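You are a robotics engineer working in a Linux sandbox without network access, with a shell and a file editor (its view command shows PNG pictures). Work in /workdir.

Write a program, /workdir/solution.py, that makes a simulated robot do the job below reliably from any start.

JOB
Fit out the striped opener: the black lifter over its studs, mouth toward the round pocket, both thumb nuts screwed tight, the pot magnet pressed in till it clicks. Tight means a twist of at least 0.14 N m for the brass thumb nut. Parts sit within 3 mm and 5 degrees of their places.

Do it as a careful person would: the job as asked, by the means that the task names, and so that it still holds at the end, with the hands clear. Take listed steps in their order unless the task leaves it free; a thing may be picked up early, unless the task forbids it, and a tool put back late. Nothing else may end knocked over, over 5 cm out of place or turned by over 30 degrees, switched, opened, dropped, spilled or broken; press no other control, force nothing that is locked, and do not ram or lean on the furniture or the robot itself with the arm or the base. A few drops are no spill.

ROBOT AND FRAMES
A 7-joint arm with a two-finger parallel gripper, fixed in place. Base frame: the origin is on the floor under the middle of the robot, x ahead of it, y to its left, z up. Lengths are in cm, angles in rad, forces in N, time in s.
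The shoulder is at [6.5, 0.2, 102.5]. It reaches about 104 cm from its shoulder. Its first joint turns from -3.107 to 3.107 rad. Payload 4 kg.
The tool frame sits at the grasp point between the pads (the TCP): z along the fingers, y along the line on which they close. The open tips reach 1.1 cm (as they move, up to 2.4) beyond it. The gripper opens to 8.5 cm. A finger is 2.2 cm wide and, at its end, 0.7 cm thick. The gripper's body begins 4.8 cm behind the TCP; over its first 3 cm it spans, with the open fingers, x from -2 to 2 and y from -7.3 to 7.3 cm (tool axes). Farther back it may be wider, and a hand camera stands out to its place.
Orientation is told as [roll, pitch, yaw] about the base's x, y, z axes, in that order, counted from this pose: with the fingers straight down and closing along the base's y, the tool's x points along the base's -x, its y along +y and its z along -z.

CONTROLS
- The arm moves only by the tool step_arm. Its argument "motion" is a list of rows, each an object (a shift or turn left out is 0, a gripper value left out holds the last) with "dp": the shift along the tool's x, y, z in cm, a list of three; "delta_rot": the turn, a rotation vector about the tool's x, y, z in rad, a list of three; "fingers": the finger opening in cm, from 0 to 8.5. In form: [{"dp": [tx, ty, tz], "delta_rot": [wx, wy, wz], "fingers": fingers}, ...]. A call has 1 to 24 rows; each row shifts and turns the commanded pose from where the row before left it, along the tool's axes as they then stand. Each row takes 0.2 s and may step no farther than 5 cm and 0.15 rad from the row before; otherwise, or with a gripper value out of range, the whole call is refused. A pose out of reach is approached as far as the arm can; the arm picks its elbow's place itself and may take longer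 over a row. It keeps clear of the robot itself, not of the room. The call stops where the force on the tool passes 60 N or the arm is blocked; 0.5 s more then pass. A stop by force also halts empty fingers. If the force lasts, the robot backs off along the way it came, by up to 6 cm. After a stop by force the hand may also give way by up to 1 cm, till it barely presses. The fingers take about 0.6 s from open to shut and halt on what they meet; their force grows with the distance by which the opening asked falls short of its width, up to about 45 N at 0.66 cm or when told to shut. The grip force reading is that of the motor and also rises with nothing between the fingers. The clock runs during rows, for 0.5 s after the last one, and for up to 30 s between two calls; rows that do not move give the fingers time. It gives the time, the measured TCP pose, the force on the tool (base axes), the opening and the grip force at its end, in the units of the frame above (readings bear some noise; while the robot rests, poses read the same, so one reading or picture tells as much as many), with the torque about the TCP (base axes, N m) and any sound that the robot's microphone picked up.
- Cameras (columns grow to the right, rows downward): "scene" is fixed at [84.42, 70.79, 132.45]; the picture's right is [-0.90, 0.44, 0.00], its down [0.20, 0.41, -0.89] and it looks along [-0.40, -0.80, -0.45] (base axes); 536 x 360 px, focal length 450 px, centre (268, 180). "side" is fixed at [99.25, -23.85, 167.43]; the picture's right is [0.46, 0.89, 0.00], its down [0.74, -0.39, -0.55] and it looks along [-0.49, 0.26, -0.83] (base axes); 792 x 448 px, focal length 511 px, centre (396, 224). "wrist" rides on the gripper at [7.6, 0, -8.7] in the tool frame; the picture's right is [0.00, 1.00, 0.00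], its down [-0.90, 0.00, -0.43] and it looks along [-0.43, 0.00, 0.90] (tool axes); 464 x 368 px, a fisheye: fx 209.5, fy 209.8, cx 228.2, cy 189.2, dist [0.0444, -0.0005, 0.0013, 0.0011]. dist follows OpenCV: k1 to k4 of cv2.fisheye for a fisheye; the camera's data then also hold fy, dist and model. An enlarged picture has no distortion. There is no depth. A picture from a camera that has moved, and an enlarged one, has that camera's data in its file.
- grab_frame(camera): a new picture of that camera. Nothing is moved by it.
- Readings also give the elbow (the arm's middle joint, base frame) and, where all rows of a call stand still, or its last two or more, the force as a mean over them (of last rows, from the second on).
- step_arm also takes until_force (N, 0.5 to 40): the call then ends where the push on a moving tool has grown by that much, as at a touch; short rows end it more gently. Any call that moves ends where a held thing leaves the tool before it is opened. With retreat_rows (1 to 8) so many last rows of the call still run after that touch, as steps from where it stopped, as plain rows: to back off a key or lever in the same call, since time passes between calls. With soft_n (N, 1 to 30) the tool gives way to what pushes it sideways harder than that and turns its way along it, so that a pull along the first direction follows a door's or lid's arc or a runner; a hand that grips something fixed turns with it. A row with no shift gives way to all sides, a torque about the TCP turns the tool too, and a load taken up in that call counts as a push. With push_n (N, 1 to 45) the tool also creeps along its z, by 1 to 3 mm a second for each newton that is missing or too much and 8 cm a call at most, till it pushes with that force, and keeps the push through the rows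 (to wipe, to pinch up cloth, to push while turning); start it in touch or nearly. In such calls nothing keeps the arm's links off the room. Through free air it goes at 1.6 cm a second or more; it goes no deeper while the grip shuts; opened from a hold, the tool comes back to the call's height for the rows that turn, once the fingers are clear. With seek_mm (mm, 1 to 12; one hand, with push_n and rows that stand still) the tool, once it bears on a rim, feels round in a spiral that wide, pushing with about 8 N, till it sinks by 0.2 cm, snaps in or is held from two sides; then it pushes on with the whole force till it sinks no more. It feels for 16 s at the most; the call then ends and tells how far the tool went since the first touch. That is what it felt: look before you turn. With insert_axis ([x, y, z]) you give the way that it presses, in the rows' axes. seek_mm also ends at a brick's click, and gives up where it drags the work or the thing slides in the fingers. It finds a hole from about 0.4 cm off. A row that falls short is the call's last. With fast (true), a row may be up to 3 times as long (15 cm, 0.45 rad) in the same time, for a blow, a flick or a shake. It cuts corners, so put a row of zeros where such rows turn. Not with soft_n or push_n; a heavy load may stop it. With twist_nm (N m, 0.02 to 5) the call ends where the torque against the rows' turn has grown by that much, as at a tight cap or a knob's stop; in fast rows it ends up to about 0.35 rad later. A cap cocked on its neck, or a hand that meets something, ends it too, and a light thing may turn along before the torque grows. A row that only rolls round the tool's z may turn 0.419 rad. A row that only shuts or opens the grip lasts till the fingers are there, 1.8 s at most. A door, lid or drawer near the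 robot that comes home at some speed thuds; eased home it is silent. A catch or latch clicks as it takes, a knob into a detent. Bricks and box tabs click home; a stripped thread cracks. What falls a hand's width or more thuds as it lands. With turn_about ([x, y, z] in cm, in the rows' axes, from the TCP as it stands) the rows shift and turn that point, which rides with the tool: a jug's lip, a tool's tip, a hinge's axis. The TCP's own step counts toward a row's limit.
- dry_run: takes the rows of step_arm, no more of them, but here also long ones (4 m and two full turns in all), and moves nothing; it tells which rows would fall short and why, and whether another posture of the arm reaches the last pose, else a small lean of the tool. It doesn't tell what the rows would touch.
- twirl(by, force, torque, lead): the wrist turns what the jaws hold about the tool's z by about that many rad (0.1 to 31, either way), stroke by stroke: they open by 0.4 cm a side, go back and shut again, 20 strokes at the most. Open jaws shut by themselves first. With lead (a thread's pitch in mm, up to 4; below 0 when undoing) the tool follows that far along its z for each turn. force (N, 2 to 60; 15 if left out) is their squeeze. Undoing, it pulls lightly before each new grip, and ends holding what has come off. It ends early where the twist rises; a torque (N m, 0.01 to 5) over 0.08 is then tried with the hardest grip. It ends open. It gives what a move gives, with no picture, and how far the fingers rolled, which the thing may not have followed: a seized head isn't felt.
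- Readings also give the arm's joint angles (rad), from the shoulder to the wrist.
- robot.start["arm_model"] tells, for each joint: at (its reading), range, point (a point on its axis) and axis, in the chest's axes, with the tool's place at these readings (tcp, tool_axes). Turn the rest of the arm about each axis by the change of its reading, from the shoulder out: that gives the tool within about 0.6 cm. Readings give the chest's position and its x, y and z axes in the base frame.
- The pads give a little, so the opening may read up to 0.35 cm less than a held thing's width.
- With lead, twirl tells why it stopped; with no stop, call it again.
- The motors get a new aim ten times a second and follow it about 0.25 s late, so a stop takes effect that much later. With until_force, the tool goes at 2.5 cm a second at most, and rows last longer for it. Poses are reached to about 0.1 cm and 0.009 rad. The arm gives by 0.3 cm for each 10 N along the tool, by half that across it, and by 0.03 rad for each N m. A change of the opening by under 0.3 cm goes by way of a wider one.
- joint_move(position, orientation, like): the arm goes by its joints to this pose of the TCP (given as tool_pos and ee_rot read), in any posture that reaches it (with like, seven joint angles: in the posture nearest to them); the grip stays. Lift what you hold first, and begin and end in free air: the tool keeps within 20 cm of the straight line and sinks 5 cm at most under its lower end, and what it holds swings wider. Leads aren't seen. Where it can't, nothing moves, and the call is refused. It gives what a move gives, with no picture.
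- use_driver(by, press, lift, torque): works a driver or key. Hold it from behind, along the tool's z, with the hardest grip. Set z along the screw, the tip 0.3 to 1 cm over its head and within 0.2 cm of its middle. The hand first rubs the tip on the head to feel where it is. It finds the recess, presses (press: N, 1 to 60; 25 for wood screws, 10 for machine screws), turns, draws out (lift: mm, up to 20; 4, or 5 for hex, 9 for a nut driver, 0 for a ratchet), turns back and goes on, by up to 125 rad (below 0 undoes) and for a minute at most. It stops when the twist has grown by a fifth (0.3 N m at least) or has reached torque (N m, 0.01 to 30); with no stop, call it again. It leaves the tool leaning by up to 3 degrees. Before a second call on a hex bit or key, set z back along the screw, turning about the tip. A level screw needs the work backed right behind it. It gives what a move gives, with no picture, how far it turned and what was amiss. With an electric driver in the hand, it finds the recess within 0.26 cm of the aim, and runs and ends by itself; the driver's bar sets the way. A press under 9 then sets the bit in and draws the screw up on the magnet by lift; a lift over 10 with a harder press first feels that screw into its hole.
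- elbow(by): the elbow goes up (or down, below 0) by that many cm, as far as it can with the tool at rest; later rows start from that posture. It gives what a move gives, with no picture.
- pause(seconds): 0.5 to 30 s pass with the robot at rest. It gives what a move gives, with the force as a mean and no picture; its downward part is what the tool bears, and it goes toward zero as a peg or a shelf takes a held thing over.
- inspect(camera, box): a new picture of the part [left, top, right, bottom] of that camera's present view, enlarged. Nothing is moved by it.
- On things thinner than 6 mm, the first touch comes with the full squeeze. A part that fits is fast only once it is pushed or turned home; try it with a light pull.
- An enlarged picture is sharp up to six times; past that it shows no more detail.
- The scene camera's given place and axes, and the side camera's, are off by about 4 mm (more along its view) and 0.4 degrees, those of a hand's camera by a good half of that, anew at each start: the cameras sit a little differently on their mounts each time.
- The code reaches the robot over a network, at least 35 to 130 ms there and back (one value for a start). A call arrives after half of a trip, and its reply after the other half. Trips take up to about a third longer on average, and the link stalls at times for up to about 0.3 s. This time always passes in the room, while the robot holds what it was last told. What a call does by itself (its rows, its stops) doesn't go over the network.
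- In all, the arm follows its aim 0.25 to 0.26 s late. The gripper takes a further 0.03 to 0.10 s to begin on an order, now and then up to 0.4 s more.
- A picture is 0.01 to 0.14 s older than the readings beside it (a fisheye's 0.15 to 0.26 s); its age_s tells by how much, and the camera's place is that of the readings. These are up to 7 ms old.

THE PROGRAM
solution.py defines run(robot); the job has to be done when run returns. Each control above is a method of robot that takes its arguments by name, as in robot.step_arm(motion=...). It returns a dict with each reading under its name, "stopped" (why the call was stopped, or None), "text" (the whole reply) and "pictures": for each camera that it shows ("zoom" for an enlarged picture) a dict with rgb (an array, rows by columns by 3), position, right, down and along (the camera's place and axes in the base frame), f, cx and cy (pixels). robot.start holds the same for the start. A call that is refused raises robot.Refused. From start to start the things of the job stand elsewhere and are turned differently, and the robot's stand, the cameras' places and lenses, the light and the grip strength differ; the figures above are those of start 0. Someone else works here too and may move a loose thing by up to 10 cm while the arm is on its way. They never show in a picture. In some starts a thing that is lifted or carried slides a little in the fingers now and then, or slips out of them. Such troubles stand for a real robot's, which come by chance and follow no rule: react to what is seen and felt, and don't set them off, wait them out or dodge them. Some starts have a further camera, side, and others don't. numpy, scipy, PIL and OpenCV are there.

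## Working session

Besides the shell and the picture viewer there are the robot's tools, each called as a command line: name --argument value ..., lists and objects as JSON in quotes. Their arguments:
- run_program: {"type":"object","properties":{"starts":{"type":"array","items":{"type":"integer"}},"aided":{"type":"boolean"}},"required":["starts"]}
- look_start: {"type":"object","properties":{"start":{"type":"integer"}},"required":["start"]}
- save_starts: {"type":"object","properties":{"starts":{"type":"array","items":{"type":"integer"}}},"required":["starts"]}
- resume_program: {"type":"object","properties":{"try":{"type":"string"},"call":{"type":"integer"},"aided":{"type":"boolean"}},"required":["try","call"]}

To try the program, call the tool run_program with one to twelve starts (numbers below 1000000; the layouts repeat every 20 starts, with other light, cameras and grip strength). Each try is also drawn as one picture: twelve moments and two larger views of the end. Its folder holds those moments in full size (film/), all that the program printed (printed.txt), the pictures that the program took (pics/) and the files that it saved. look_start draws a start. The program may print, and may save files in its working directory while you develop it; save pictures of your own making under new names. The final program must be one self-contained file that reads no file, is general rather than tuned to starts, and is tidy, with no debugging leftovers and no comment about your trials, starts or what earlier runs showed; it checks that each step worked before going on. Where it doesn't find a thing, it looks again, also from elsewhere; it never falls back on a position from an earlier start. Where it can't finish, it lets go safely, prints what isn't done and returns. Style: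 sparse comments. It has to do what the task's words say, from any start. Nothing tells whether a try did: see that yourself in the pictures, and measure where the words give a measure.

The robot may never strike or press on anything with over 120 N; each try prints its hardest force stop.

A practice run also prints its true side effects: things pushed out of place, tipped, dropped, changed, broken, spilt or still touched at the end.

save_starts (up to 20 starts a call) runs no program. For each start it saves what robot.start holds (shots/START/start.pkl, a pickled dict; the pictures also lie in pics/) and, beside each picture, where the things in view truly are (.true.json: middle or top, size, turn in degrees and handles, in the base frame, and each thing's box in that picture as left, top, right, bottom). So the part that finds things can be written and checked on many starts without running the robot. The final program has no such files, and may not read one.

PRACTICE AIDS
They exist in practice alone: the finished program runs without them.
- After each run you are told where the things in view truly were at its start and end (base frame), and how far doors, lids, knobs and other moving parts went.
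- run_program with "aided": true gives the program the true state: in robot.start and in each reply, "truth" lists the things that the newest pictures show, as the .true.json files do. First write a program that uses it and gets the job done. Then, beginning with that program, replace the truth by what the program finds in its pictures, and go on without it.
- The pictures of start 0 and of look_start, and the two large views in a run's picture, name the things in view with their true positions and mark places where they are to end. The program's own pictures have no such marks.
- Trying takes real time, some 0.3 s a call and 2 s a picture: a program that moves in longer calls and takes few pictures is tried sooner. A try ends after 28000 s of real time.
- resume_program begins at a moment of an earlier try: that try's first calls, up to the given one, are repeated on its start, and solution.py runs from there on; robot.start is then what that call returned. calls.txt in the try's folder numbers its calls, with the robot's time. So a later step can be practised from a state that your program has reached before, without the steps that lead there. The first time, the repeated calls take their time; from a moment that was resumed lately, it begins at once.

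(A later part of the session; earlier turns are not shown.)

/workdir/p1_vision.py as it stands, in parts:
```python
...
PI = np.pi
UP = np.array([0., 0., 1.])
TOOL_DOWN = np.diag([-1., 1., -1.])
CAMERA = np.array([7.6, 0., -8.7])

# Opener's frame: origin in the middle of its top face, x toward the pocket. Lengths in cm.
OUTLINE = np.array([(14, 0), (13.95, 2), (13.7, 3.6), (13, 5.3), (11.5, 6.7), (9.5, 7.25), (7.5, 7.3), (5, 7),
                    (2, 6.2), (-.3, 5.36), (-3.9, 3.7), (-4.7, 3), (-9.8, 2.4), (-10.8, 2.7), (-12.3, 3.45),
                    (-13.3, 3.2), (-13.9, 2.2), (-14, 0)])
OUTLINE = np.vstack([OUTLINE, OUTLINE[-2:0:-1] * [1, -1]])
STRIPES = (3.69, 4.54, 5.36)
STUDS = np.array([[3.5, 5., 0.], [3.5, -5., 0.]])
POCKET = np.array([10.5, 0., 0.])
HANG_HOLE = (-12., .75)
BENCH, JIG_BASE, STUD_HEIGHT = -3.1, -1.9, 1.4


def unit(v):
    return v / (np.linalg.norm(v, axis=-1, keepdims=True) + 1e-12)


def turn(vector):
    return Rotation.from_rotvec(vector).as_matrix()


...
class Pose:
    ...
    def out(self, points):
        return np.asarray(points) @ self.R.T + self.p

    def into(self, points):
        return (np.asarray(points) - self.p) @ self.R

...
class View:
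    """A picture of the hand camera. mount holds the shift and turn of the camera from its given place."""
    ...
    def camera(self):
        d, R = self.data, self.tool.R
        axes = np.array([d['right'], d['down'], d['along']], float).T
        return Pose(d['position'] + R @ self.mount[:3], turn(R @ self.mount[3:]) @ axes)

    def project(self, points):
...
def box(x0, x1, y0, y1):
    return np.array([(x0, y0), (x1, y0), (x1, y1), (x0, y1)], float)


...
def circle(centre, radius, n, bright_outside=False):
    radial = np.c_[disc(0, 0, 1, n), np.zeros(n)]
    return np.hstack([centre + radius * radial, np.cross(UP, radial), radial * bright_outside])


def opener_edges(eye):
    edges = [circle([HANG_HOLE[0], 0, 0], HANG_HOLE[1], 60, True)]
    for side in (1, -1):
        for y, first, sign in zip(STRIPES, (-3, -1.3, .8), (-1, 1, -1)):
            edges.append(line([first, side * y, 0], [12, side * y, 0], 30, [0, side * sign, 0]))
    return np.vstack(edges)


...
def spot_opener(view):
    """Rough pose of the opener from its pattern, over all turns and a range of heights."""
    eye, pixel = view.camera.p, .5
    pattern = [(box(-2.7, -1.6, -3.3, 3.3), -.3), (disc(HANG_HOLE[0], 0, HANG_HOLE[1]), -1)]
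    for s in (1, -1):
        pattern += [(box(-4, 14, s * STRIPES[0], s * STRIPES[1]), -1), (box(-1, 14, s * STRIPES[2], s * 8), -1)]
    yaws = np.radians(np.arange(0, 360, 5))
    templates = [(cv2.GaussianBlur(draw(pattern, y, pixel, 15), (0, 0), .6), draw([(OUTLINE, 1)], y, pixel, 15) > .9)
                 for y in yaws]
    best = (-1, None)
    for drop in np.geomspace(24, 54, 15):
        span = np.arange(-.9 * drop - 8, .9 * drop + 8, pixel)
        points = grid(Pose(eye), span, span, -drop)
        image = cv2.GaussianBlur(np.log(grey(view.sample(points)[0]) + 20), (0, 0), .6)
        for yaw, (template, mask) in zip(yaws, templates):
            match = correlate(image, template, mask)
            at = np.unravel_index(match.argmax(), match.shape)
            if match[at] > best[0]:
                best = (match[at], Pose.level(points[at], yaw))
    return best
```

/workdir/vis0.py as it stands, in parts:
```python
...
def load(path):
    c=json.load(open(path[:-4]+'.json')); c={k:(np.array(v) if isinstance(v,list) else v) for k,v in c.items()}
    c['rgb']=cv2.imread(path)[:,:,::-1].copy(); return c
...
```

View /workdir/pics/a.png

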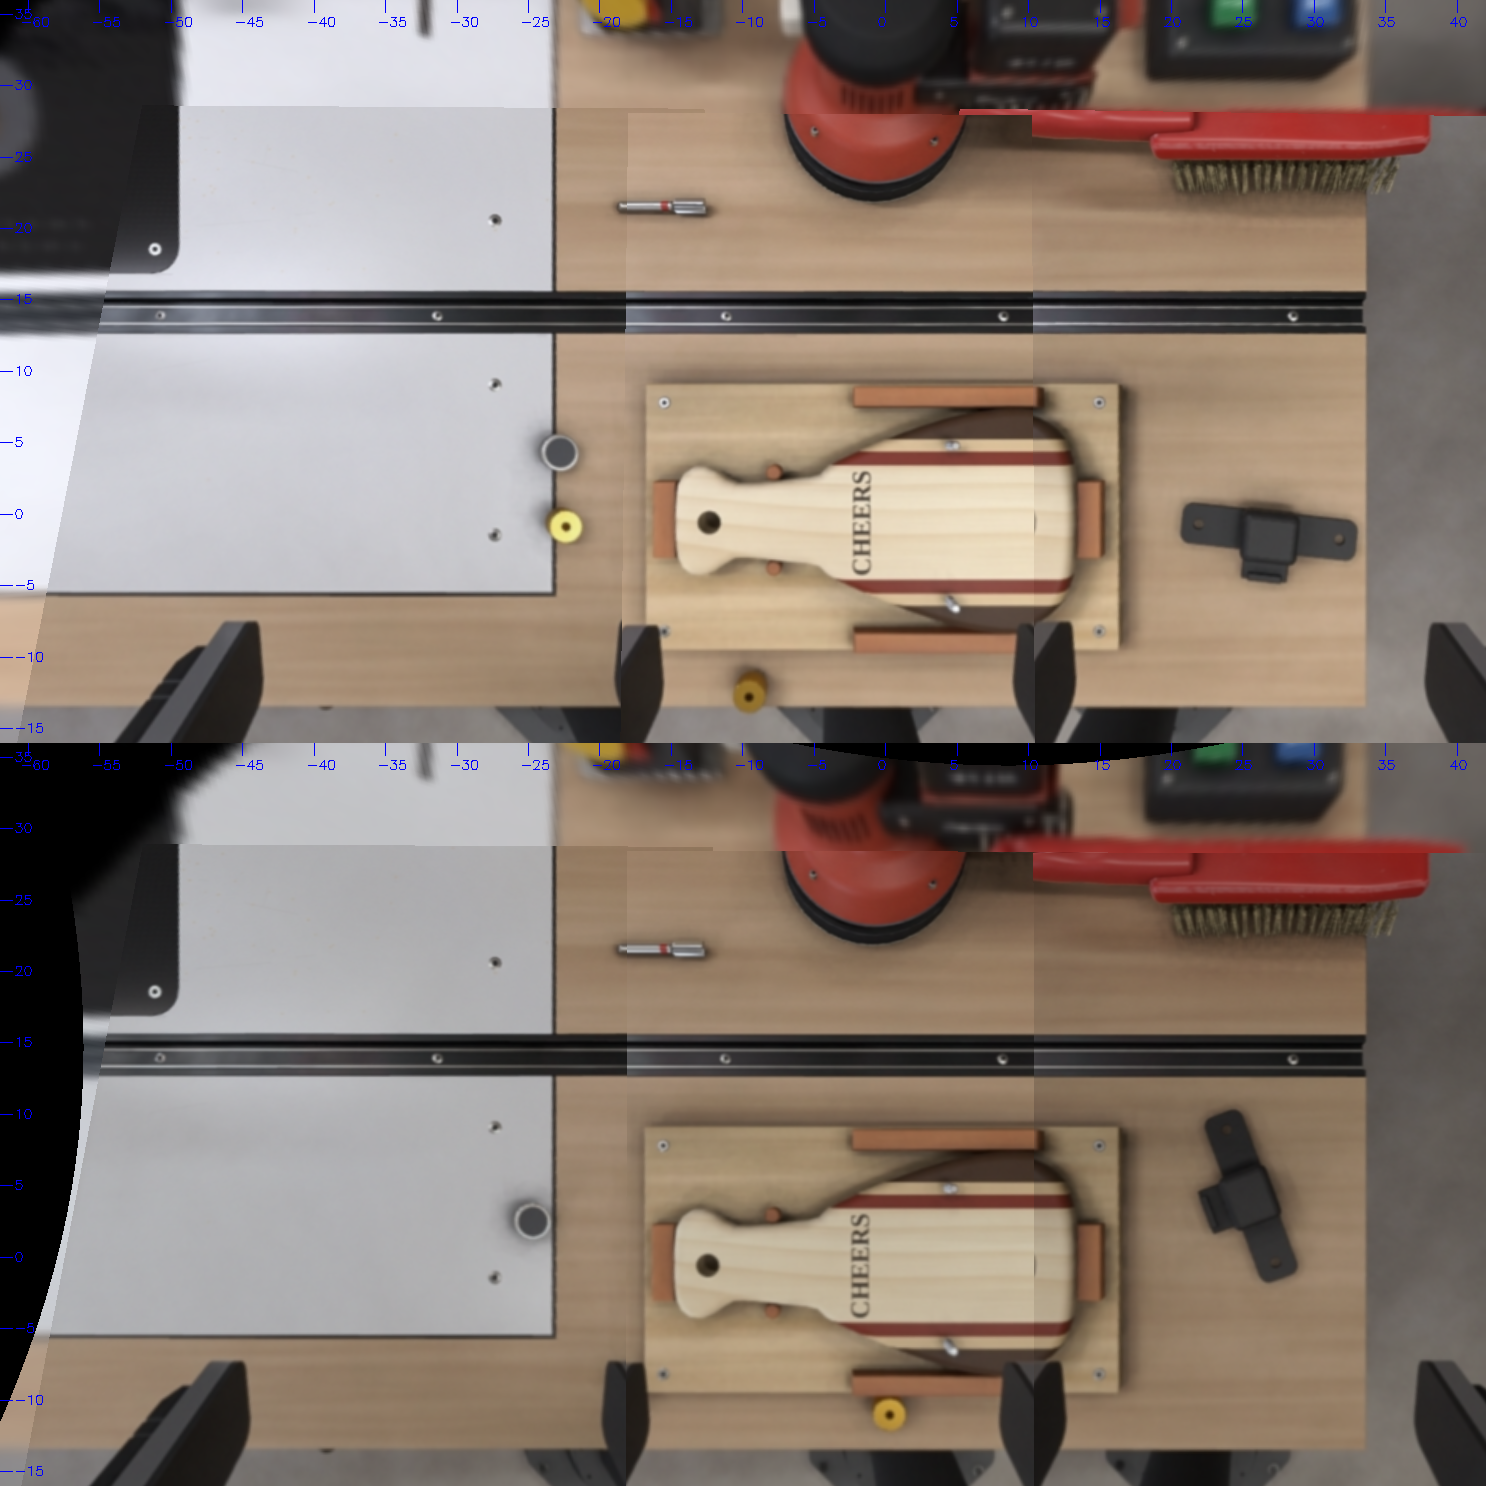

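View /workdir/pics/b.png

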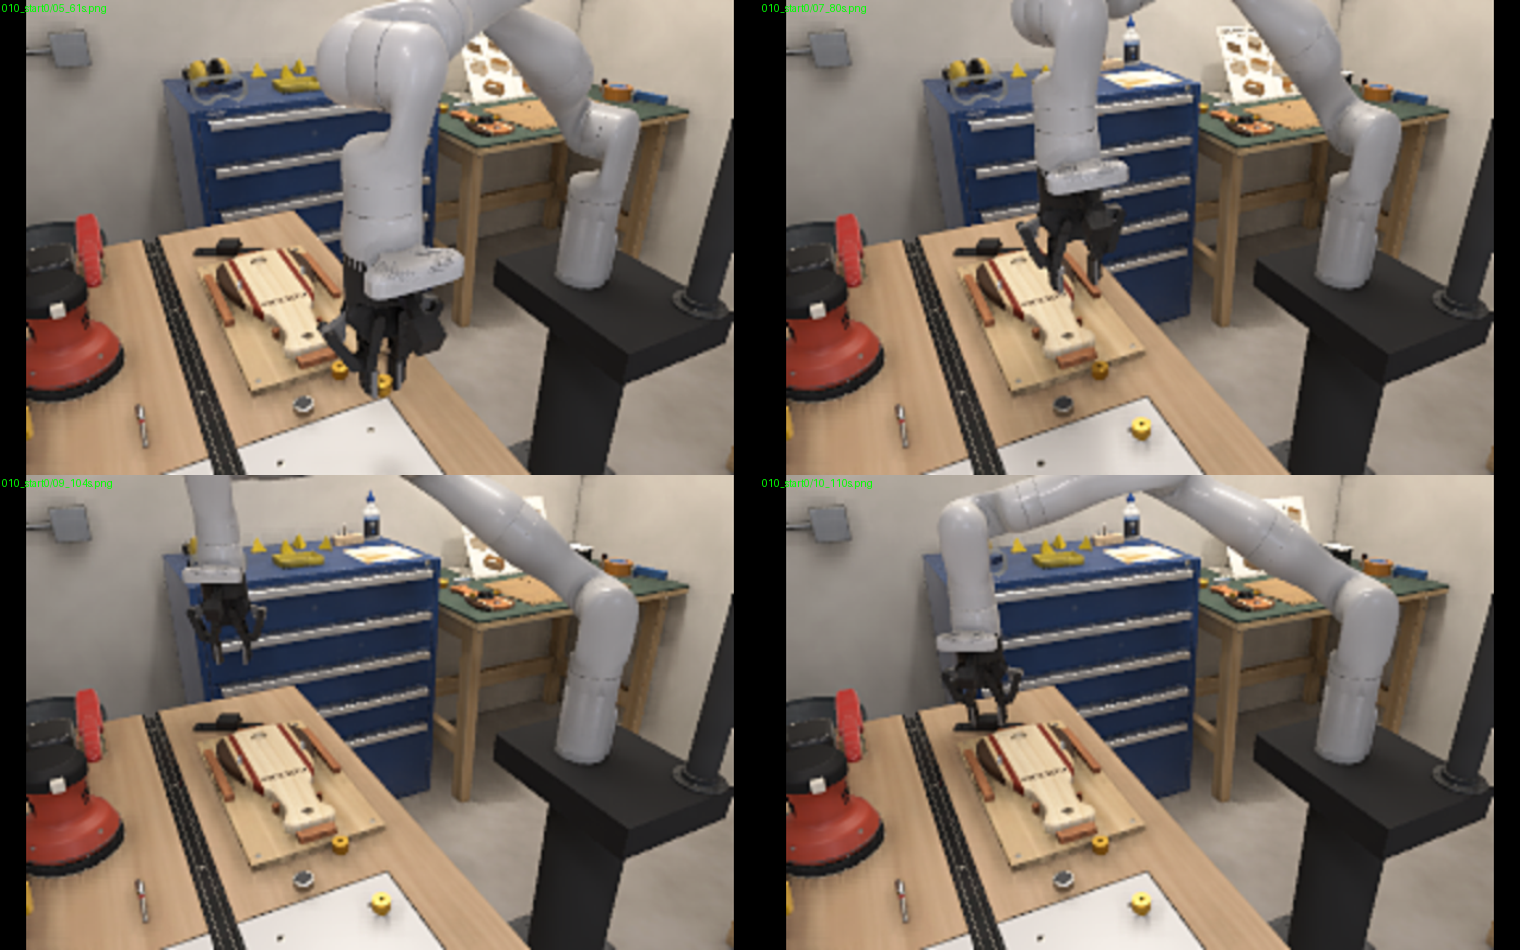

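```bash
cd /workdir && python3 - <<'E'
import json,glob,numpy as np,pickle
for s in range(20):
    T={}
    for f in glob.glob(f'shots/{s}/**/*.true.json',recursive=True):
        d=json.load(open(f)); d=d if isinstance(d,list) else d.get('things',d)
        for t in d:
            if 'centre' in t and t['name'] in('black lifter','brass thumb nut','pot magnet','striped opener'): T[(t['name'],tuple(t['centre']))]=1
    st=pickle.load(open(f'shots/{s}/start.pkl','rb'))
    sh=np.array(st['arm_model']['joints'][1]['point']) if 'joints' in st['arm_model'] else None
    print(s,st['chest position'],[(n[:7],c[:2],round(float(np.hypot(c[0]-6.5,c[1])))) for n,c in sorted(T)][::-1])
print(st['arm_model'])
E
grep -h "dry\|twirl" runs/*/calls.txt | head -5; grep -h -o "stopped[^,]*" runs/*/printed.txt | sort | uniq -c | head
```

```text
0 [0.01, 0.02, 102.48] [('striped', (64.5, -1.5), 58), ('pot mag', (72.7, 16.7), 68), ('brass t', (62.5, 16.1), 58), ('brass t', (62.4, 27.3), 62), ('black l', (66.6, -23.4), 64)]
1 [-0.0, -0.01, 102.48] [('pot mag', (53.8, 26.7), 54), ('brass t', (48.9, 26.5), 50), ('brass t', (37.6, 12.9), 34), ('black l', (47.4, -23.1), 47)]
2 [-0.0, -0.0, 102.48] [('striped', (44.5, 13.5), 40), ('pot mag', (48.7, 33.7), 54), ('brass t', (40.6, 32.3), 47), ('brass t', (36.2, 33.1), 44), ('black l', (45.9, -15.1), 42)]
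3 [0.0, 0.01, 102.49] [('striped', (54.5, 3.5), 48), ('pot mag', (52.7, 21.8), 51), ('brass t', (65.3, 30.6), 66), ('brass t', (44.3, 2.2), 38), ('black l', (55.7, -22.5), 54)]
4 [-0.0, 0.0, 102.48] [('striped', (49.5, 8.5), 44), ('pot mag', (40.4, 29.4), 45), ('brass t', (46.0, 35.0), 53), ('brass t', (38.5, 22.5), 39), ('black l', (49.8, -14.0), 46)]
5 [-0.0, 0.0, 102.48] [('pot mag', (47.2, 22.1), 46), ('brass t', (55.4, 34.8), 60), ('brass t', (39.4, 8.2), 34), ('black l', (49.7, -17.6), 47)]
6 [-0.0, 0.0, 102.47] [('pot mag', (58.0, 32.4), 61), ('brass t', (61.2, 42.8), 69), ('brass t', (49.2, 8.5), 44), ('black l', (58.6, -12.5), 54)]
7 [-0.01, -0.0, 102.48] [('pot mag', (57.0, 38.6), 64), ('brass t', (45.5, 31.3), 50), ('brass t', (44.3, 13.5), 40), ('black l', (58.5, -11.1), 53)]
8 [-0.02, -0.01, 102.46] [('striped', (49.5, 3.5), 43), ('pot mag', (51.4, 29.8), 54), ('brass t', (46.0, 34.7), 53), ('brass t', (45.2, 25.1), 46), ('black l', (51.5, -19.7), 49)]
9 [-0.0, 0.0, 102.48] [('pot mag', (43.6, 18.1), 41), ('brass t', (52.4, -9.7), 47), ('brass t', (47.7, 38.4), 56), ('black l', (63.9, -16.8), 60)]
10 [-0.01, 0.0, 102.47] [('striped', (49.5, 8.5), 44), ('pot mag', (48.3, 26.4), 49), ('brass t', (57.2, 37.1), 63), ('brass t', (37.8, 9.9), 33), ('black l', (57.2, -14.5), 53)]
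11 [-0.01, -0.01, 102.47] [('pot mag', (47.7, 13.3), 43), ('brass t', (65.3, 30.6), 66), ('brass t', (56.9, 39.1), 64), ('black l', (57.1, -14.7), 53)]
12 [0.01, 0.02, 102.48] [('striped', (54.5, 13.5), 50), ('pot mag', (54.5, 43.9), 65), ('brass t', (52.5, 33.6), 57), ('brass t', (42.4, 10.8), 37), ('black l', (45.8, -8.6), 40)]
13 [0.0, -0.0, 102.49] [('striped', (49.5, -1.5), 43), ('pot mag', (44.0, 28.0), 47), ('brass t', (60.3, 25.0), 59), ('brass t', (43.7, 19.3), 42), ('black l', (50.5, -27.2), 52)]
14 [0.01, -0.0, 102.47] [('pot mag', (58.5, 34.9), 63), ('brass t', (64.8, 34.9), 68), ('brass t', (49.4, 6.5), 43), ('black l', (58.6, -10.1), 53)]
15 [0.01, -0.0, 102.48] [('striped', (49.5, 3.5), 43), ('pot mag', (37.6, 20.6), 37), ('brass t', (46.1, 28.3), 49), ('brass t', (42.7, 23.7), 43), ('black l', (50.1, -17.7), 47)]
16 [0.0, -0.0, 102.48] [('striped', (49.5, 3.5), 43), ('pot mag', (52.0, 22.1), 51), ('brass t', (60.4, 30.2), 62), ('brass t', (56.2, 37.9), 63), ('black l', (57.6, -19.4), 55)]
17 [0.0, -0.01, 102.46] [('striped', (59.5, 8.5), 54), ('pot mag', (49.2, 7.3), 43), ('brass t', (56.3, 32.5), 59), ('brass t', (55.4, 39.4), 63), ('black l', (60.9, -16.4), 57)]
18 [0.0, 0.01, 102.48] [('striped', (59.5, 8.5), 54), ('pot mag', (51.5, 29.0), 54), ('brass t', (68.1, 27.0), 67), ('brass t', (63.3, 29.2), 64), ('black l', (56.2, -13.8), 52)]
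19 [-0.01, 0.02, 102.49] [('pot mag', (63.8, 23.9), 62), ('brass t', (57.3, 30.2), 59), ('brass t', (49.2, 3.5), 43), ('black l', (61.9, -20.3), 59)]
{'at': [0.77039, 0.24819, 0.00506, 1.16745, -0.00192, 1.72456, 2.37819], 'range': [[-3.05433, 3.05433], [-2.19911, 2.19911], [-3.05433, 3.05433], [0.03491, 2.53073], [-3.05433, 3.05433], [-2.04204, 2.04204], [-3.05433, 3.05433]], 'point': [[6.0, 0.0, -12.84], [6.37, -0.39, 0.0], [10.53, 2.76, 20.39], [13.8, 6.82, 40.79], [28.2, 21.55, 44.0], [35.74, 28.81, 45.64], [35.73, 28.85, 28.9]], 'axis': [[0.0, 0.0, 1.0], [-0.6964, 0.7177, 0.0], [-0.1763, -0.1711, -0.9693], [-0.6928, 0.7211, -0.0013], [-0.7123, -0.6846, -0.1545], [-0.693, 0.7209, 0.0006], [-0.0006, -0.0014, 1.0]], 'slides': [False, False, False, False, False, False, False], 'tcp': [35.74, 28.87, 14.69], 'tool_axes': [[-1.0, -0.0023, -0.0006], [-0.0023, 1.0, 0.0014], [0.0006, 0.0014, -1.0]]}
58 109.5 s twirl
61 166.3 s twirl
64 223.6 s twirl
67 251.1 s twirl
58 109.5 s twirl
      2 stopped in row 12: the force on the tool changed by as much as was asked; the commanded pose now lies on the row's line
      2 stopped in row 13: the force on the tool changed by as much as was asked; the commanded pose now lies on the row's line
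      2 stopped in row 15: the force on the tool changed by as much as was asked; the commanded pose now lies on the row's line
      2 stopped in row 18: the force on the tool changed by as much as was asked; the commanded pose now lies on the row's line
      1 stopped in row 5: the held thing left the tool; the commanded pose is now the measured one ['mean force: [-0.16
      1 stopped in row 5: the held thing left the tool; the commanded pose is now the measured one']
      2 stopped in row 6: the force on the tool changed by as much as was asked; the commanded pose now lies on the row's line
      1 stopped'
      1 stopped': None
      1 stopped: the twist at the wrist rose to the torque asked for']
```

```bash
cd /workdir && python3 - <<'E'
s=open('p1_vision.py').read()
a=s.index("# Opener's frame"); b=s.index("def unit(v)")
s=s[:a]+'''# Opener's frame: origin in the middle of its top face, x toward the pocket. Lengths in cm.
OUTLINE = np.array([(14, 0), (13.95, 2), (13.7, 3.6), (13, 5.3), (11.5, 6.6), (9.5, 7.2), (7.5, 7.25), (5, 6.9),
                    (2, 6.1), (0, 5.3), (-3.6, 3.65), (-4.5, 2.9), (-9.6, 2.4), (-10.6, 2.7), (-12.1, 3.45),
                    (-13.1, 3.2), (-13.7, 2.2), (-13.85, 0)])
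OUTLINE = np.vstack([OUTLINE, OUTLINE[-2:0:-1] * [1, -1]])
STRIPES = (3.61, 4.49, 5.265)
STUDS = np.array([[3.55, 4.91, 0.], [3.55, -4.91, 0.]])
POCKET = np.array([10.5, 0., 0.])
HANG_HOLE = (-11.62, .72)
BENCH, STUD_HEIGHT, PLATE, POCKET_DEPTH = -3.1, 1.4, .38, .8


'''+s[b:]
s=s.replace("edges = [circle([HANG_HOLE[0], 0, 0], HANG_HOLE[1], 60, True)]","edges = [circle([HANG_HOLE[0], 0, 0], HANG_HOLE[1], 60, True), circle(POCKET, 1.265, 40, True)]")
s=s.replace("(-3, -1.3, .8)","(-2.5, -.8, 1.3)").replace("[12, side * y, 0]","[12.2, side * y, 0]")
s=s.replace("box(-2.7, -1.6, -3.3, 3.3)","box(-2.5, -1.4, -3.3, 3.3)")
open('p1_vision.py','w').write(s)
E
cat > p2_arm.py <<'E'


def hand(p, yaw, pitch=0.):
    """Tool pose; a positive pitch points the fingers toward the camera's side."""
    return Pose(p, turn(UP * yaw) @ TOOL_DOWN @ turn([0, pitch, 0]))


def heading(pose):
    """Yaw of the hand, counted so that the last joint never winds up."""
    return np.arctan2(-pose.R[0, 1], pose.R[1, 1]) % (2 * PI) - 2 * PI


def finger_reach(opening):
    return np.interp(opening, [0, 2.2, 3.3, 5, 8.5], [2.4, 2.39, 2.3, 2.06, 1.1])


def rotation_vector(R):
    return Rotation.from_matrix(R).as_rotvec()


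def between(a, b, step, angle_step=.12):
    """Poses on the straight way from a to b."""
    yaw, swing = heading(a), heading(b) - heading(a)
    lean = turn(-UP * yaw) @ a.R
    bend = rotation_vector(lean.T @ turn(-UP * heading(b)) @ b.R)
    n = int(max(np.linalg.norm(b.p - a.p) / step, (abs(swing) + np.linalg.norm(bend)) / angle_step)) + 1
    return [Pose(a.p + t * (b.p - a.p), turn(UP * (yaw + t * swing)) @ lean @ turn(t * bend))
            for t in np.arange(1, n + 1) / n]


class Arm:
    """Keeps the measured pose (tool) and the commanded one (aim)."""

    def __init__(self, robot):
        self.robot, self.mount = robot, np.zeros(6)
        self.take(robot.start, True)
        self.lens = robot.start['pictures']['wrist']
        self.lens_tool = self.tool
        self.shoulder = np.add(robot.start['chest position'], robot.start['arm_model']['point'][1])

    def take(self, reply, resync=False):
        self.reply, self.width = reply, reply['width']
        self.tool = Pose(reply['tool_pos'], Rotation.from_euler('xyz', reply['ee_rot']).as_matrix() @ TOOL_DOWN)
        self.cut_short = bool(reply['stopped']) or 'out of reach' in reply['text']
        if resync or self.cut_short:
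            self.aim = self.tool
        return reply

    def overreach(self, pose):
        """By how much the wrist would be too far from the shoulder, or too near."""
        distance = np.linalg.norm(pose.out([0, 0, -WRIST]) - self.shoulder)
        return max(distance - 72.3, 28 - distance, 0.)

    def rows(self, poses, step):
        rows, last = [], self.aim
        for pose in poses:
            for new in between(last, pose, step):
                rows.append({'dp': last.into(new.p).tolist(), 'delta_rot': rotation_vector(last.R.T @ new.R).tolist()})
                last = new
        return rows

    def move(self, *poses, step=3., fingers=None, still=0, **options):
        """Goes through the poses; tells whether it got to the last."""
        rows = self.rows(poses, step) + [{}] * still
        if fingers is not None:
            rows[0] = dict(rows[0], fingers=float(fingers))
        self.aim = poses[-1] if poses else self.aim
        for first in range(0, len(rows), 24):
            self.take(self.robot.step_arm(motion=rows[first:first + 24], **options))
            if self.cut_short:
                return False
        return True

    def shift(self, vector, **options):
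        return self.move(Pose(self.aim.p + vector, self.aim.R), **options)

    def travel(self, pose, height, **options):
        """Up to the height, across, and down to the pose."""
        way = [pose]
        if np.hypot(*(pose.p - self.aim.p)[:2]) > 1 or np.linalg.norm(pose.R - self.aim.R) > .1:
            ends = [Pose([*end.p[:2], max(height, end.p[2])], end.R) for end in (self.aim, pose)]
            way = [end for end, low in zip(ends, (self.aim, pose)) if end.p[2] > low.p[2] + .1] + way
        return self.move(*way, **options)

    def settle(self, pose, tolerance=.04):
        """Trims the aim till the measured pose is the one wanted."""
        self.move(pose, step=1., still=1)
        for _ in range(6):
            error, twist = pose.p - self.tool.p, rotation_vector(pose.R @ self.tool.R.T)
            if self.cut_short or np.hypot(*error[:2]) < tolerance and np.linalg.norm(twist) < .006:
                break
            self.move(Pose(self.aim.p + .6 * error, turn(.6 * twist) @ self.aim.R))

    def grip(self, opening):
        self.take(self.robot.step_arm(motion=[{'fingers': float(opening)}]))

    def unfold(self, pose):
        """Goes by the joints into the posture with the elbow up."""
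        angles = Rotation.from_matrix(pose.R @ TOOL_DOWN).as_euler('xyz')
        self.take(self.robot.joint_move(position=pose.p.tolist(), orientation=angles.tolist(),
                                        like=[.1, .5, 0, 1.3, 0, 1.1, 0]), True)

    def look(self, target=None, radius=None):
        """The hand camera's whole picture, or an enlarged one of what lies within radius of target."""
        if target is None:
            return View(self.robot.grab_frame(camera='wrist')['pictures']['wrist'], self.tool, self.mount)
        lens = View(self.lens, self.lens_tool, self.mount)
        point = self.lens_tool.out(self.tool.into(target))
        size = np.array(lens.rgb.shape[1::-1])
        half = np.clip(self.lens['f'] * np.arctan(radius / np.linalg.norm(point - lens.camera.p)), 39, 150)
        centre = np.clip(lens.project(point), half, size - half)
        frame = [int(round(v)) for v in (*(centre - half), *(centre + half))]
        return View(self.robot.inspect(camera='wrist', box=frame)['pictures']['zoom'], self.tool, self.mount)
E
sed -i 's/^CAMERA = .*/CAMERA = np.array([7.6, 0., -8.7])\nWRIST = 31./' p1_vision.py
cat > x_flip.py <<'E'

import pickle
np.set_printoptions(precision=2,suppress=True,linewidth=200)
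def run(robot):
    a=Arm(robot); D=[]
    def shot(tag,P=None,r=None,**k):
        v=a.look(P,r); c=dict(v.data); c.update(tag=tag,tool_pos=a.tool.p,tool_rot=a.tool.R,width=a.width,**k); D.append(c)
    def truth(): return robot.grab_frame(camera='wrist')['truth']
    def cam(p,yaw,t):
        R=hand([0,0,0],yaw,t); return Pose(np.array(p)-R.out(CAMERA),R.R)
    a.unfold(cam([58,5,122],-PI,.25))
    T=truth(); o=np.array([t for t in T if t['name']=='striped opener'][0]['centre']); o[2]=86.1
    shot('first')
    for (dx,dy,dz,yaw,t) in ((4,0,26,-PI,0.1),(0,0,22,-PI,0.45),(0,12,24,-PI/2,-0.2),(0,-3,24,-PI/2,0.3),(-6,0,22,-PI,0.2),(0,-10,24,-1.5*PI,-0.1)):
        a.move(cam(o+[dx,dy,dz],yaw,t),step=4,still=2); shot('cal',o,15)
    a.move(cam(o+[3,26,28],-PI,.1),step=4,still=2); T=truth()
    spot=np.array([o[0]+1,o[1]+27,0]); 
    cands=[o+[x,y,0] for x in (-2,2,6) for y in (24,28,32)]
    P=[np.array(t['centre']) for t in T if t['name'] in('pot magnet','brass thumb nut')]
    spot=max(cands,key=lambda c:min(np.hypot((c-p)[0]*1.5,(c-p)[1]) for p in P))
    name='pot magnet' if int(round(o[1]))%2==0 else 'brass thumb nut'
    r,h=(1.22,.6) if name=='pot magnet' else (1.075,.85)
    def find(c):
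        for k in range(3):
            T=[t for t in truth() if t['name']==name]
            if T: return min(T,key=lambda t:np.hypot(*(np.array(t['centre'])-c)[:2]))
            a.travel(cam([c[0],c[1],110],-PI,0),96,still=2)
    def photos(c,tag):
        a.travel(cam([c[0]+2,c[1]+5,113],-PI,0),97,still=2,fingers=8.5); t=find(c); c=np.array(t['centre']); print(tag,t['centre'],t['yaw'],t['tilt'])
        shot('wide '+tag,truth=t); shot('mid '+tag,c,14,truth=t)
        a.move(cam([c[0],c[1],103],-PI,0),still=2); shot('top '+tag,c,3.5,truth=t)
        for yaw in (-PI/2,-PI,-1.5*PI):
            a.move(hand([c[0],c[1],91],yaw),still=2); shot('side '+tag,c,3.5,truth=t)
        a.move(hand([c[0],c[1],93],-PI))
        return find(c)
    c=np.array(find(spot)['centre'])
    for k in range(3):
        yaw=-PI/2-.01 if c[1]-o[1]>16 else -PI
        a.travel(hand([c[0],c[1],89.5],yaw),95,fingers=4,still=2); n=np.array(find(c)['centre'])
        if np.linalg.norm(n-c)<.3: break
        c=n
    a.move(hand([c[0],c[1],85.9],yaw),step=1,until_force=8); a.grip(0)
    a.travel(hand([spot[0],spot[1],86.5],-PI),92); a.move(hand([spot[0],spot[1],85.5],-PI),step=.3,until_force=3); a.grip(4); a.shift(UP*6)
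    c=spot; az=np.arctan2(c[1],c[0]-6.5)
    for k in range(4):
        t=photos(c,f'{name} {k*90}'); c=np.array(t['centre'])
        flat=k%2==0
        y0=az-1.5*PI+.3 if k in(0,3) else az-PI/2-.7
        if not flat: y0=ylast+ (PI if ylast<-PI else -PI)
        p0,p1=(PI/3,-PI/6) if flat else (-PI/6,PI/3)
        g=hand([0,0,0],y0,PI/3); fx=hand([0,0,0],y0).R[:,0]
        # tip centre relative to the part's centre, in the flat state
        corner=fx*(r-.2-1.1)+UP*(.25-h)
        tipc=corner+1.1*g.R[:,0]
        rel=g.R.T@(tipc-2.39*g.R[:,2])
        c0=np.array([c[0],c[1],83+(h if flat else r)]); c1=np.array([c[0],c[1],83+(r if flat else h)])
        G=hand([0,0,0],y0,p0); G.p=c0+G.R@rel
        y1=y0
        Q=hand([0,0,0],y1,p1); Q.p=c1+Q.R@rel
        ylast=y1
        up=lambda P,z:Pose(P.p+UP*z,P.R)
        print('dry',robot.dry_run(motion=a.rows([up(G,8),G,up(Q,2)],50)[:24])['text'][:300])
        ok=a.travel(up(G,4),95,fingers=2*r+1.2,still=2); print('pre',ok,a.reply['joint angles'],a.tool.p-a.aim.p)
        shot('pre',c,3.5,truth=t)
        ok=a.move(G,step=.7,until_force=6,still=2); a.grip(0); print('grip',ok,a.width,a.reply['finger_force'],a.reply['ft_force'])
        shot('grip',c,3.5,truth=t)
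        mid=[]
        for f in np.linspace(0,1,7):
            M=hand([0,0,0],y0,p0+f*(p1-p0)); M.p=np.array([c[0],c[1],83+2.4])+M.R@rel; mid.append(M)
        ok=a.move(*mid,up(Q,.4),step=1,still=2); print('turned',ok,a.width,a.reply['joint angles'],a.reply['stopped'])
        shot('turned',c,3.5,truth=t)
        ok=a.move(up(Q,-.4),step=.15,until_force=2.5); print('down',ok,a.tool.p-Q.p,a.reply['ft_force'])
        a.grip(2*r+1.2); a.shift(UP*5,step=1)
        a.move(hand([c[0],c[1],97],-PI))
    t=photos(c,f'{name} 360')
    pickle.dump(D,open('data.pkl','wb'))
E
cat p1_vision.py p2_arm.py x_flip.py > solution.py; python3 -c "import solution"
```

```text
(no output)
```

run_program --starts '[3,4,13,17]' --aided true

```text
start 3: the program ran to its end; ended at 233 s after 147 calls; force stops 0; side effects: none; picture: runs/012_start3/film.png
truly, at the start (base frame, cm): black lifter middle [55.7, -22.5, 84.1], turned -152.0 degrees; brass thumb nut middle [44.3, 2.2, 83.8], turned -71.0 degrees; brass thumb nut middle [65.3, 30.6, 83.8], turned 60.0 degrees; pot magnet middle [52.7, 21.8, 83.6], turned -147.0 degrees; striped opener middle [54.5, 3.5, 85.9], turned -90.0 degrees
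truly, at the end (base frame, cm): black lifter middle [55.7, -22.5, 84.1], turned -152.0 degrees; brass thumb nut middle [44.3, 2.2, 83.8], turned -71.0 degrees; brass thumb nut middle [65.3, 30.6, 83.8], turned 60.0 degrees; pot magnet middle [48.7, 21.8, 84.2], turned 170.0 degrees; striped opener middle [54.5, 3.5, 85.9], turned -90.0 degrees; straight bit middle [75.8, 19.3, 83.4], turned -6.0 degrees; bit height handwheel middle [42.5, 44.0, 74.9], turned to -0.0 degrees (shut 0.0, open 360.0); sander switch middle [81.8, 8.7, 94.3], slid to 0.0 (shut 0.0, open 1.4); router switch middle [87.0, 20.0, 88.7], turned to -0.0 degrees (shut 0.0, open 30.0); sander pad middle [82.5, 4.5, 83.7], turned to -0.0 degrees (shut 0.0, open 360.0); orbital sander middle [82.5, 0.7, 90.3], turned -90.0 degrees; battery pack middle [82.5, -3.9, 93.5], turned -90.0 degrees; battery latch middle [82.5, -7.7, 92.1], turned to 0.0 degrees (shut 0.0, open 60.0)
truly, parts that move: sander switch slides from 0 (shut) to 14 (open) mm: 0 at the start, 0 to 0 on the way, 0 at the end; battery latch turns from 0 (shut) to 60 (open) degrees: 0 at the start, 0 to 0 on the way, 0 at the end; sander pad turns from 0 (shut) to 360 (open) degrees: -0 at the start, -0 to -0 on the way, -0 at the end; router switch turns from 0 (shut) to 30 (open) degrees: -0 at the start, -0 to -0 on the way, -0 at the end; home key slides from 0 (shut) to 3 (open) mm: -0 at the start, -0 to -0 on the way, -0 at the end; bit change key slides from 0 (shut) to 3 (open) mm: -0 at the start, -0 to -0 on the way, -0 at the end; jog forward key slides from 0 (shut) to 3 (open) mm: -0 at the start, -0 to -0 on the way, -0 at the end; bit height handwheel turns from 0 (shut) to 360 (open) degrees: -0 at the start, -0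 to -0 on the way, -0 at the end
pot magnet 0 [49.5, 21.8, 83.6] -149.0 0
dry every row is in reach
pre True [1.222, 0.78, 0.22, 1.892, 1.094, 1.052, -2.562] [ 0.06 -0.39 -0.12]
grip False 0.0 21.7 [0.1, 0.3, 1.4]
turned False 0.0 [1.225, 0.827, 0.22, 1.888, 1.098, 1.025, -2.601] stopped in row 3: the held thing left the tool; the commanded pose is now the measured one
down False [-2.28  1.6   0.88] [0.7, -1.4, 0.1]
pot magnet 90 [49.4, 22.3, 83.6] -149.0 0
dry every row is in reach
pre True [0.391, 0.663, -0.689, 1.775, 1.051, 1.173, 0.895] [-0.07  0.34 -0.08]
grip True 2.38 31.7 [-0.5, -0.5, 2.1]
turned False 0.0 [0.403, 0.717, -0.667, 1.815, 1.119, 1.126, 0.813] stopped in row 3: the held thing left the tool; the commanded pose is now the measured one
down False [-2.53  1.99  0.95] [-1.0, -0.5, 0.3]
pot magnet 180 [50.1, 21.9, 83.6] -155.0 0
dry every row is in reach
pre True [-0.88, 1.339, -1.36, 1.922, 0.44, 0.513, 1.18] [-0.05 -0.08  0.01]
grip False 2.38 32.2 [0.1, 0.3, -0.9]
turned True 2.36 [0.457, 0.962, -0.536, 1.192, 0.714, 1.581, 0.421] None
down False [-0.03 -0.03  0.15] [0.0, 0.9, 0.6]
pot magnet 270 [49.9, 21.2, 84.3] 175.0 90
dry every row is in reach
pre True [-0.04, 0.527, -0.19, 1.847, -0.621, 0.766, -1.316] [ 0.06  0.11 -0.03]
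grip False 0.0 22.1 [0.7, -2.3, 9.7]
turned True 0.0 [0.963, 1.262, 0.459, 0.785, 0.311, 1.909, -2.316] None
down False [0.31 0.01 2.17] [0.0, 0.2, 2.7]
pot magnet 360 [48.7, 21.8, 84.2] 170.0 90

start 4: the program ran to its end; ended at 257 s after 149 calls; force stops 0; side effects: none; picture: runs/012_start4/film.png
truly, at the start (base frame, cm): black lifter middle [49.8, -14.0, 84.1], turned -46.0 degrees; brass thumb nut middle [46.0, 35.0, 83.8], turned 172.0 degrees; brass thumb nut middle [38.5, 22.5, 83.8], turned 126.0 degrees; pot magnet middle [40.4, 29.4, 83.6], turned 62.0 degrees; striped opener middle [49.5, 8.5, 85.9], turned -90.0 degrees; straight bit middle [70.8, 24.3, 83.4], turned -6.0 degrees; sander switch middle [76.8, 13.7, 94.3], slid to 0.0 (shut 0.0, open 1.4)
truly, at the end (base frame, cm): black lifter middle [49.8, -14.0, 84.1], turned -46.0 degrees; brass thumb nut middle [46.0, 35.0, 83.8], turned 172.0 degrees; brass thumb nut middle [38.5, 22.5, 83.8], turned 126.0 degrees; pot magnet middle [54.7, 30.0, 84.3], turned 2.0 degrees; straight bit middle [70.8, 24.3, 83.4], turned -6.0 degrees; striped opener middle [49.5, 8.5, 85.9], turned -90.0 degrees; sander switch middle [76.8, 13.7, 94.3], slid to 0.0 (shut 0.0, open 1.4); router switch middle [82.0, 25.0, 88.7], turned to -0.0 degrees (shut 0.0, open 30.0); sander fan middle [77.5, 9.5, 84.5], turned to 0.0 degrees (shut 0.0, open 360.0); sander pad middle [77.5, 9.5, 83.7], turned to -0.0 degrees (shut 0.0, open 360.0); orbital sander middle [77.5, 5.7, 90.3], turned -90.0 degrees; battery pack middle [77.5, 1.1, 93.5], turned -90.0 degrees
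truly, parts that move: sander switch slides from 0 (shut) to 14 (open) mm: 0 at the start, 0 to 0 on the way, 0 at the end; sander pad turns from 0 (shut) to 360 (open) degrees: -0 at the start, -0 to -0 on the way, -0 at the end; router switch turns from 0 (shut) to 30 (open) degrees: -0 at the start, -0 to -0 on the way, -0 at the end; home key slides from 0 (shut) to 3 (open) mm: -0 at the start, -0 to -0 on the way, -0 at the end; battery latch turns from 0 (shut) to 60 (open) degrees: 0 at the start, 0 to 0 on the way, 0 at the end; bit change key slides from 0 (shut) to 3 (open) mm: -0 at the start, -0 to -0 on the way, -0 at the end; jog forward key slides from 0 (shut) to 3 (open) mm: -0 at the start, -0 to -0 on the way, -0 at the end; bit height handwheel turns from 0 (shut) to 360 (open) degrees: -0 at the start, -0 to -0 on the way, -0 at the end
pot magnet 0 [56.6, 32.4, 83.6] 119.0 180
dry every row is in reach
pre True [1.08, 0.923, 0.038, 1.475, 1.134, 1.218, -2.334] [-0.02 -0.13 -0.12]
grip True 2.48 39.6 [0.0, 0.5, 0.9]
turned True 2.48 [0.178, 1.21, -0.641, 0.639, 0.134, 1.637, -1.107] None
down False [-0.01 -0.08  0.07] [-0.9, 0.1, 0.6]
pot magnet 90 [56.4, 32.4, 84.3] 56.0 90
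dry every row is in reach
pre True [0.447, 0.901, -0.812, 1.368, 1.173, 1.372, 1.072] [ 0.16 -0.1   0.  ]
grip True 2.48 39.8 [0.2, -0.5, -0.1]
turned False 2.48 [0.225, 1.482, -0.915, 0.119, 0.173, 2.066, 2.042] None
down True [-1.21 -0.09  0.28] [0.2, -0.7, -0.6]
pot magnet 180 [55.5, 32.2, 83.6] -7.0 0
dry every row is in reach
pre True [-0.546, 1.288, -1.237, 1.677, 0.204, 0.504, 1.337] [-0.32  0.08 -0.38]
grip True 2.48 39.6 [0.4, -0.1, 0.8]
turned True 0.0 [0.712, 1.204, -0.319, 0.548, 0.634, 1.822, 0.696] None
down False [-0.21 -0.01  0.39] [0.3, 0.5, 0.8]
pot magnet 270 [55.4, 31.1, 83.6] -7.0 0
dry every row is in reach
pre True [0.145, 0.682, -0.206, 1.55, -0.515, 0.826, -1.536] [-0.1  -0.07 -0.17]
grip True 2.4 40.0 [0.0, 0.1, 0.6]
turned False 2.4 [0.916, 1.381, 0.752, 0.269, -0.091, 2.047, -2.147] None
down False [-0.74 -1.1   1.13] [0.2, 1.1, 0.7]
pot magnet 360 [54.7, 30.0, 84.3] 2.0 90

start 13: the program crashed; ended at 187 s after 114 calls; force stops 0; side effects: none; picture: runs/012_start13/film.png
truly, at the start (base frame, cm): black lifter middle [50.5, -27.2, 84.1], turned -134.0 degrees; brass thumb nut middle [43.7, 19.3, 83.8], turned 12.0 degrees; brass thumb nut middle [60.3, 25.0, 83.8], turned 6.0 degrees; pot magnet middle [44.0, 28.0, 83.6], turned 39.0 degrees; striped opener middle [49.5, -1.5, 85.9], turned -90.0 degrees
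truly, at the end (base frame, cm): 
truly, parts that move: sander switch slides from 0 (shut) to 14 (open) mm: 0 at the start, 0 to 0 on the way, 0 at the end; battery latch turns from 0 (shut) to 60 (open) degrees: 0 at the start, 0 to 0 on the way, 0 at the end; sander pad turns from 0 (shut) to 360 (open) degrees: -0 at the start, -0 to -0 on the way, -0 at the end; router switch turns from 0 (shut) to 30 (open) degrees: -0 at the start, -0 to -0 on the way, -0 at the end; home key slides from 0 (shut) to 3 (open) mm: -0 at the start, -0 to -0 on the way, -0 at the end; bit change key slides from 0 (shut) to 3 (open) mm: -0 at the start, -0 to -0 on the way, -0 at the end; jog forward key slides from 0 (shut) to 3 (open) mm: -0 at the start, -0 to -0 on the way, -0 at the end; bit height handwheel turns from 0 (shut) to 360 (open) degrees: -0 at the start, -0 to -0 on the way, -0 at the end
pot magnet 0 [51.4, 22.6, 83.6] -50.0 0
dry every row is in reach
pre True [1.117, 0.855, 0.131, 1.663, 0.977, 1.232, -2.471] [-0.3   0.03 -0.21]
grip True 2.48 39.6 [-0.3, 0.7, 0.6]
turned True 2.48 [-0.106, 0.937, -0.571, 1.276, -0.016, 1.255, -1.112] None
down False [-0.04  0.05  0.19] [0.6, -1.1, 0.0]
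pot magnet 90 [52.1, 23.1, 84.3] -136.0 90
dry every row is in reach
pre True [0.291, 0.827, -0.895, 1.595, 1.134, 1.41, 0.808] [ 0.01 -0.03  0.05]
grip True 2.46 39.6 [0.3, 0.9, 0.4]
turned True 2.46 [-0.33, 1.539, -1.396, 0.92, 0.415, 1.665, 1.768] None
down False [ 0.03 -0.1   0.09] [0.0, -0.6, 1.3]
pot magnet 180 [52.1, 23.0, 83.6] 178.0 180
dry every row is in reach
pre True [-0.86, 1.321, -1.353, 2.007, 0.71, 0.314, 0.81] [-0.14  0.09 -0.12]
grip False 0.0 32.0 [-0.2, -0.1, 1.1]
turned True 0.0 [0.429, 1.068, -0.639, 0.983, 0.764, 1.735, 0.34] None
down False [-0.1   0.1   0.67] [-0.5, 0.9, 0.2]
Traceback (most recent call last):
  File "solution.py", line 388, in run
    t=photos(c,f'{name} {k*90}'); c=np.array(t['centre'])
  File "solution.py", line 371, in photos
    a.travel(cam([c[0]+2,c[1]+5,113],-PI,0),97,still=2,fingers=8.5); t=find(c); c=np.array(t['centre']); print(tag,t['centre'],t['yaw'],t['tilt'])
                                                                                           ~^^^^^^^^^^
TypeError: 'NoneType' object is not subscriptable

start 17: the program ran to its end; ended at 205 s after 145 calls; force stops 0; side effects: none; picture: runs/012_start17/film.png
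truly, at the start (base frame, cm): black lifter middle [60.9, -16.4, 84.1], turned -99.0 degrees; brass thumb nut middle [56.3, 32.5, 83.8], turned 104.0 degrees; brass thumb nut middle [55.4, 39.4, 83.8], turned 30.0 degrees; pot magnet middle [49.2, 7.3, 83.6], turned 6.0 degrees; striped opener middle [59.5, 8.5, 85.9], turned -90.0 degrees
truly, at the end (base frame, cm): black lifter middle [60.9, -16.4, 84.1], turned -99.0 degrees; brass thumb nut middle [56.3, 32.5, 83.8], turned 104.0 degrees; brass thumb nut middle [55.4, 39.4, 83.8], turned 30.0 degrees; pot magnet middle [66.7, 44.3, 84.3], turned 87.0 degrees; bit height handwheel middle [47.5, 49.0, 74.9], turned to -0.0 degrees (shut 0.0, open 360.0); straight bit middle [80.8, 24.3, 83.4], turned -6.0 degrees; router switch middle [92.0, 25.0, 88.7], turned to -0.0 degrees (shut 0.0, open 30.0); infeed featherboard knob middle [96.6, 58.0, 91.8], turned to 0.0 degrees (shut 0.0, open 180.0); striped opener middle [59.5, 8.5, 85.9], turned -90.0 degrees; sander switch middle [86.8, 13.7, 94.3], slid to 0.0 (shut 0.0, open 1.4); infeed featherboard middle [98.8, 58.1, 90.7], slid to 0.0 (shut 0.0, open 2.2); sander pad middle [87.5, 9.5, 83.7], turned to -0.0 degrees (shut 0.0, open 360.0); orbital sander middle [87.5, 5.7, 90.3], turned -90.0 degrees
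truly, parts that move: sander switch slides from 0 (shut) to 14 (open) mm: 0 at the start, 0 to 0 on the way, 0 at the end; battery latch turns from 0 (shut) to 60 (open) degrees: 0 at the start, 0 to 0 on the way, 0 at the end; sander pad turns from 0 (shut) to 360 (open) degrees: -0 at the start, -0 to -0 on the way, -0 at the end; router switch turns from 0 (shut) to 30 (open) degrees: -0 at the start, -0 to -0 on the way, -0 at the end; home key slides from 0 (shut) to 3 (open) mm: -0 at the start, -0 to -0 on the way, -0 at the end; bit change key slides from 0 (shut) to 3 (open) mm: -0 at the start, -0 to -0 on the way, -0 at the end; jog forward key slides from 0 (shut) to 3 (open) mm: -0 at the start, -0 to -0 on the way, -0 at the end; bit height handwheel turns from 0 (shut) to 360 (open) degrees: -0 at the start, -0 to -0 on the way, -0 at the end
pot magnet 0 [65.5, 40.7, 83.6] 11.0 0
dry every row is in reach
pre False [0.616, 1.251, 0.668, 0.033, -0.658, 1.841, -0.677] [0. 0. 0.]
grip True 2.5 38.5 [-0.3, -0.3, -0.2]
turned False 2.5 [0.602, 1.332, 0.764, 0.026, -0.759, 1.784, -1.251] None
down False [-1.35  0.04  2.  ] [2.0, 0.4, 9.8]
pot magnet 90 [66.4, 41.8, 84.3] -123.0 90
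dry would fall short: row 1, 2, 3, 4, 5, 6, 7, 8, 9, 10, 11, 12, 13, 14, 15, 16, 17, 18, 19, 20, 21, 22, 23 (row 1: joint 4 at its end (1 is at the shoulder); short by 0.3 cm and 0.052 rad; another posture of the arm reaches the last pose)
pre False [0.648, 1.248, 1.342, 0.03, -1.328, 1.859, -0.23] [0. 0. 0.]
grip False 0.0 31.0 [-0.4, 0.3, 0.4]
turned False 0.0 [0.709, 1.307, 2.014, 0.045, -1.892, 1.909, 0.518] None
down False [-2.15 -0.22  2.02] [-0.1, 0.7, 0.1]
pot magnet 180 [67.9, 42.6, 84.2] -117.0 90
dry every row is in reach
pre False [0.668, 1.25, 1.789, 0.031, -1.775, 1.869, -0.429] [0. 0. 0.]
grip True 1.22 39.2 [0.2, -0.2, -0.1]
turned False 1.22 [0.588, 1.342, 1.817, 0.038, -1.948, 1.696, 0.899] None
down True [-2.15 -2.09  0.76] [0.5, 0.0, 0.1]
pot magnet 270 [66.4, 43.4, 84.3] 84.0 90
dry every row is in reach
pre True [0.728, 1.157, 1.021, 1.494, -1.986, 1.634, -0.901] [-2.69 -3.78 -1.16]
grip False 0.01 27.5 [0.5, 0.2, 2.1]
turned False 0.01 [0.614, 1.332, 1.321, 0.045, -1.384, 1.74, -2.257] None
down False [-0.57 -2.65  2.15] [0.3, 0.1, 2.4]
pot magnet 360 [66.7, 44.3, 84.3] 87.0 90
```

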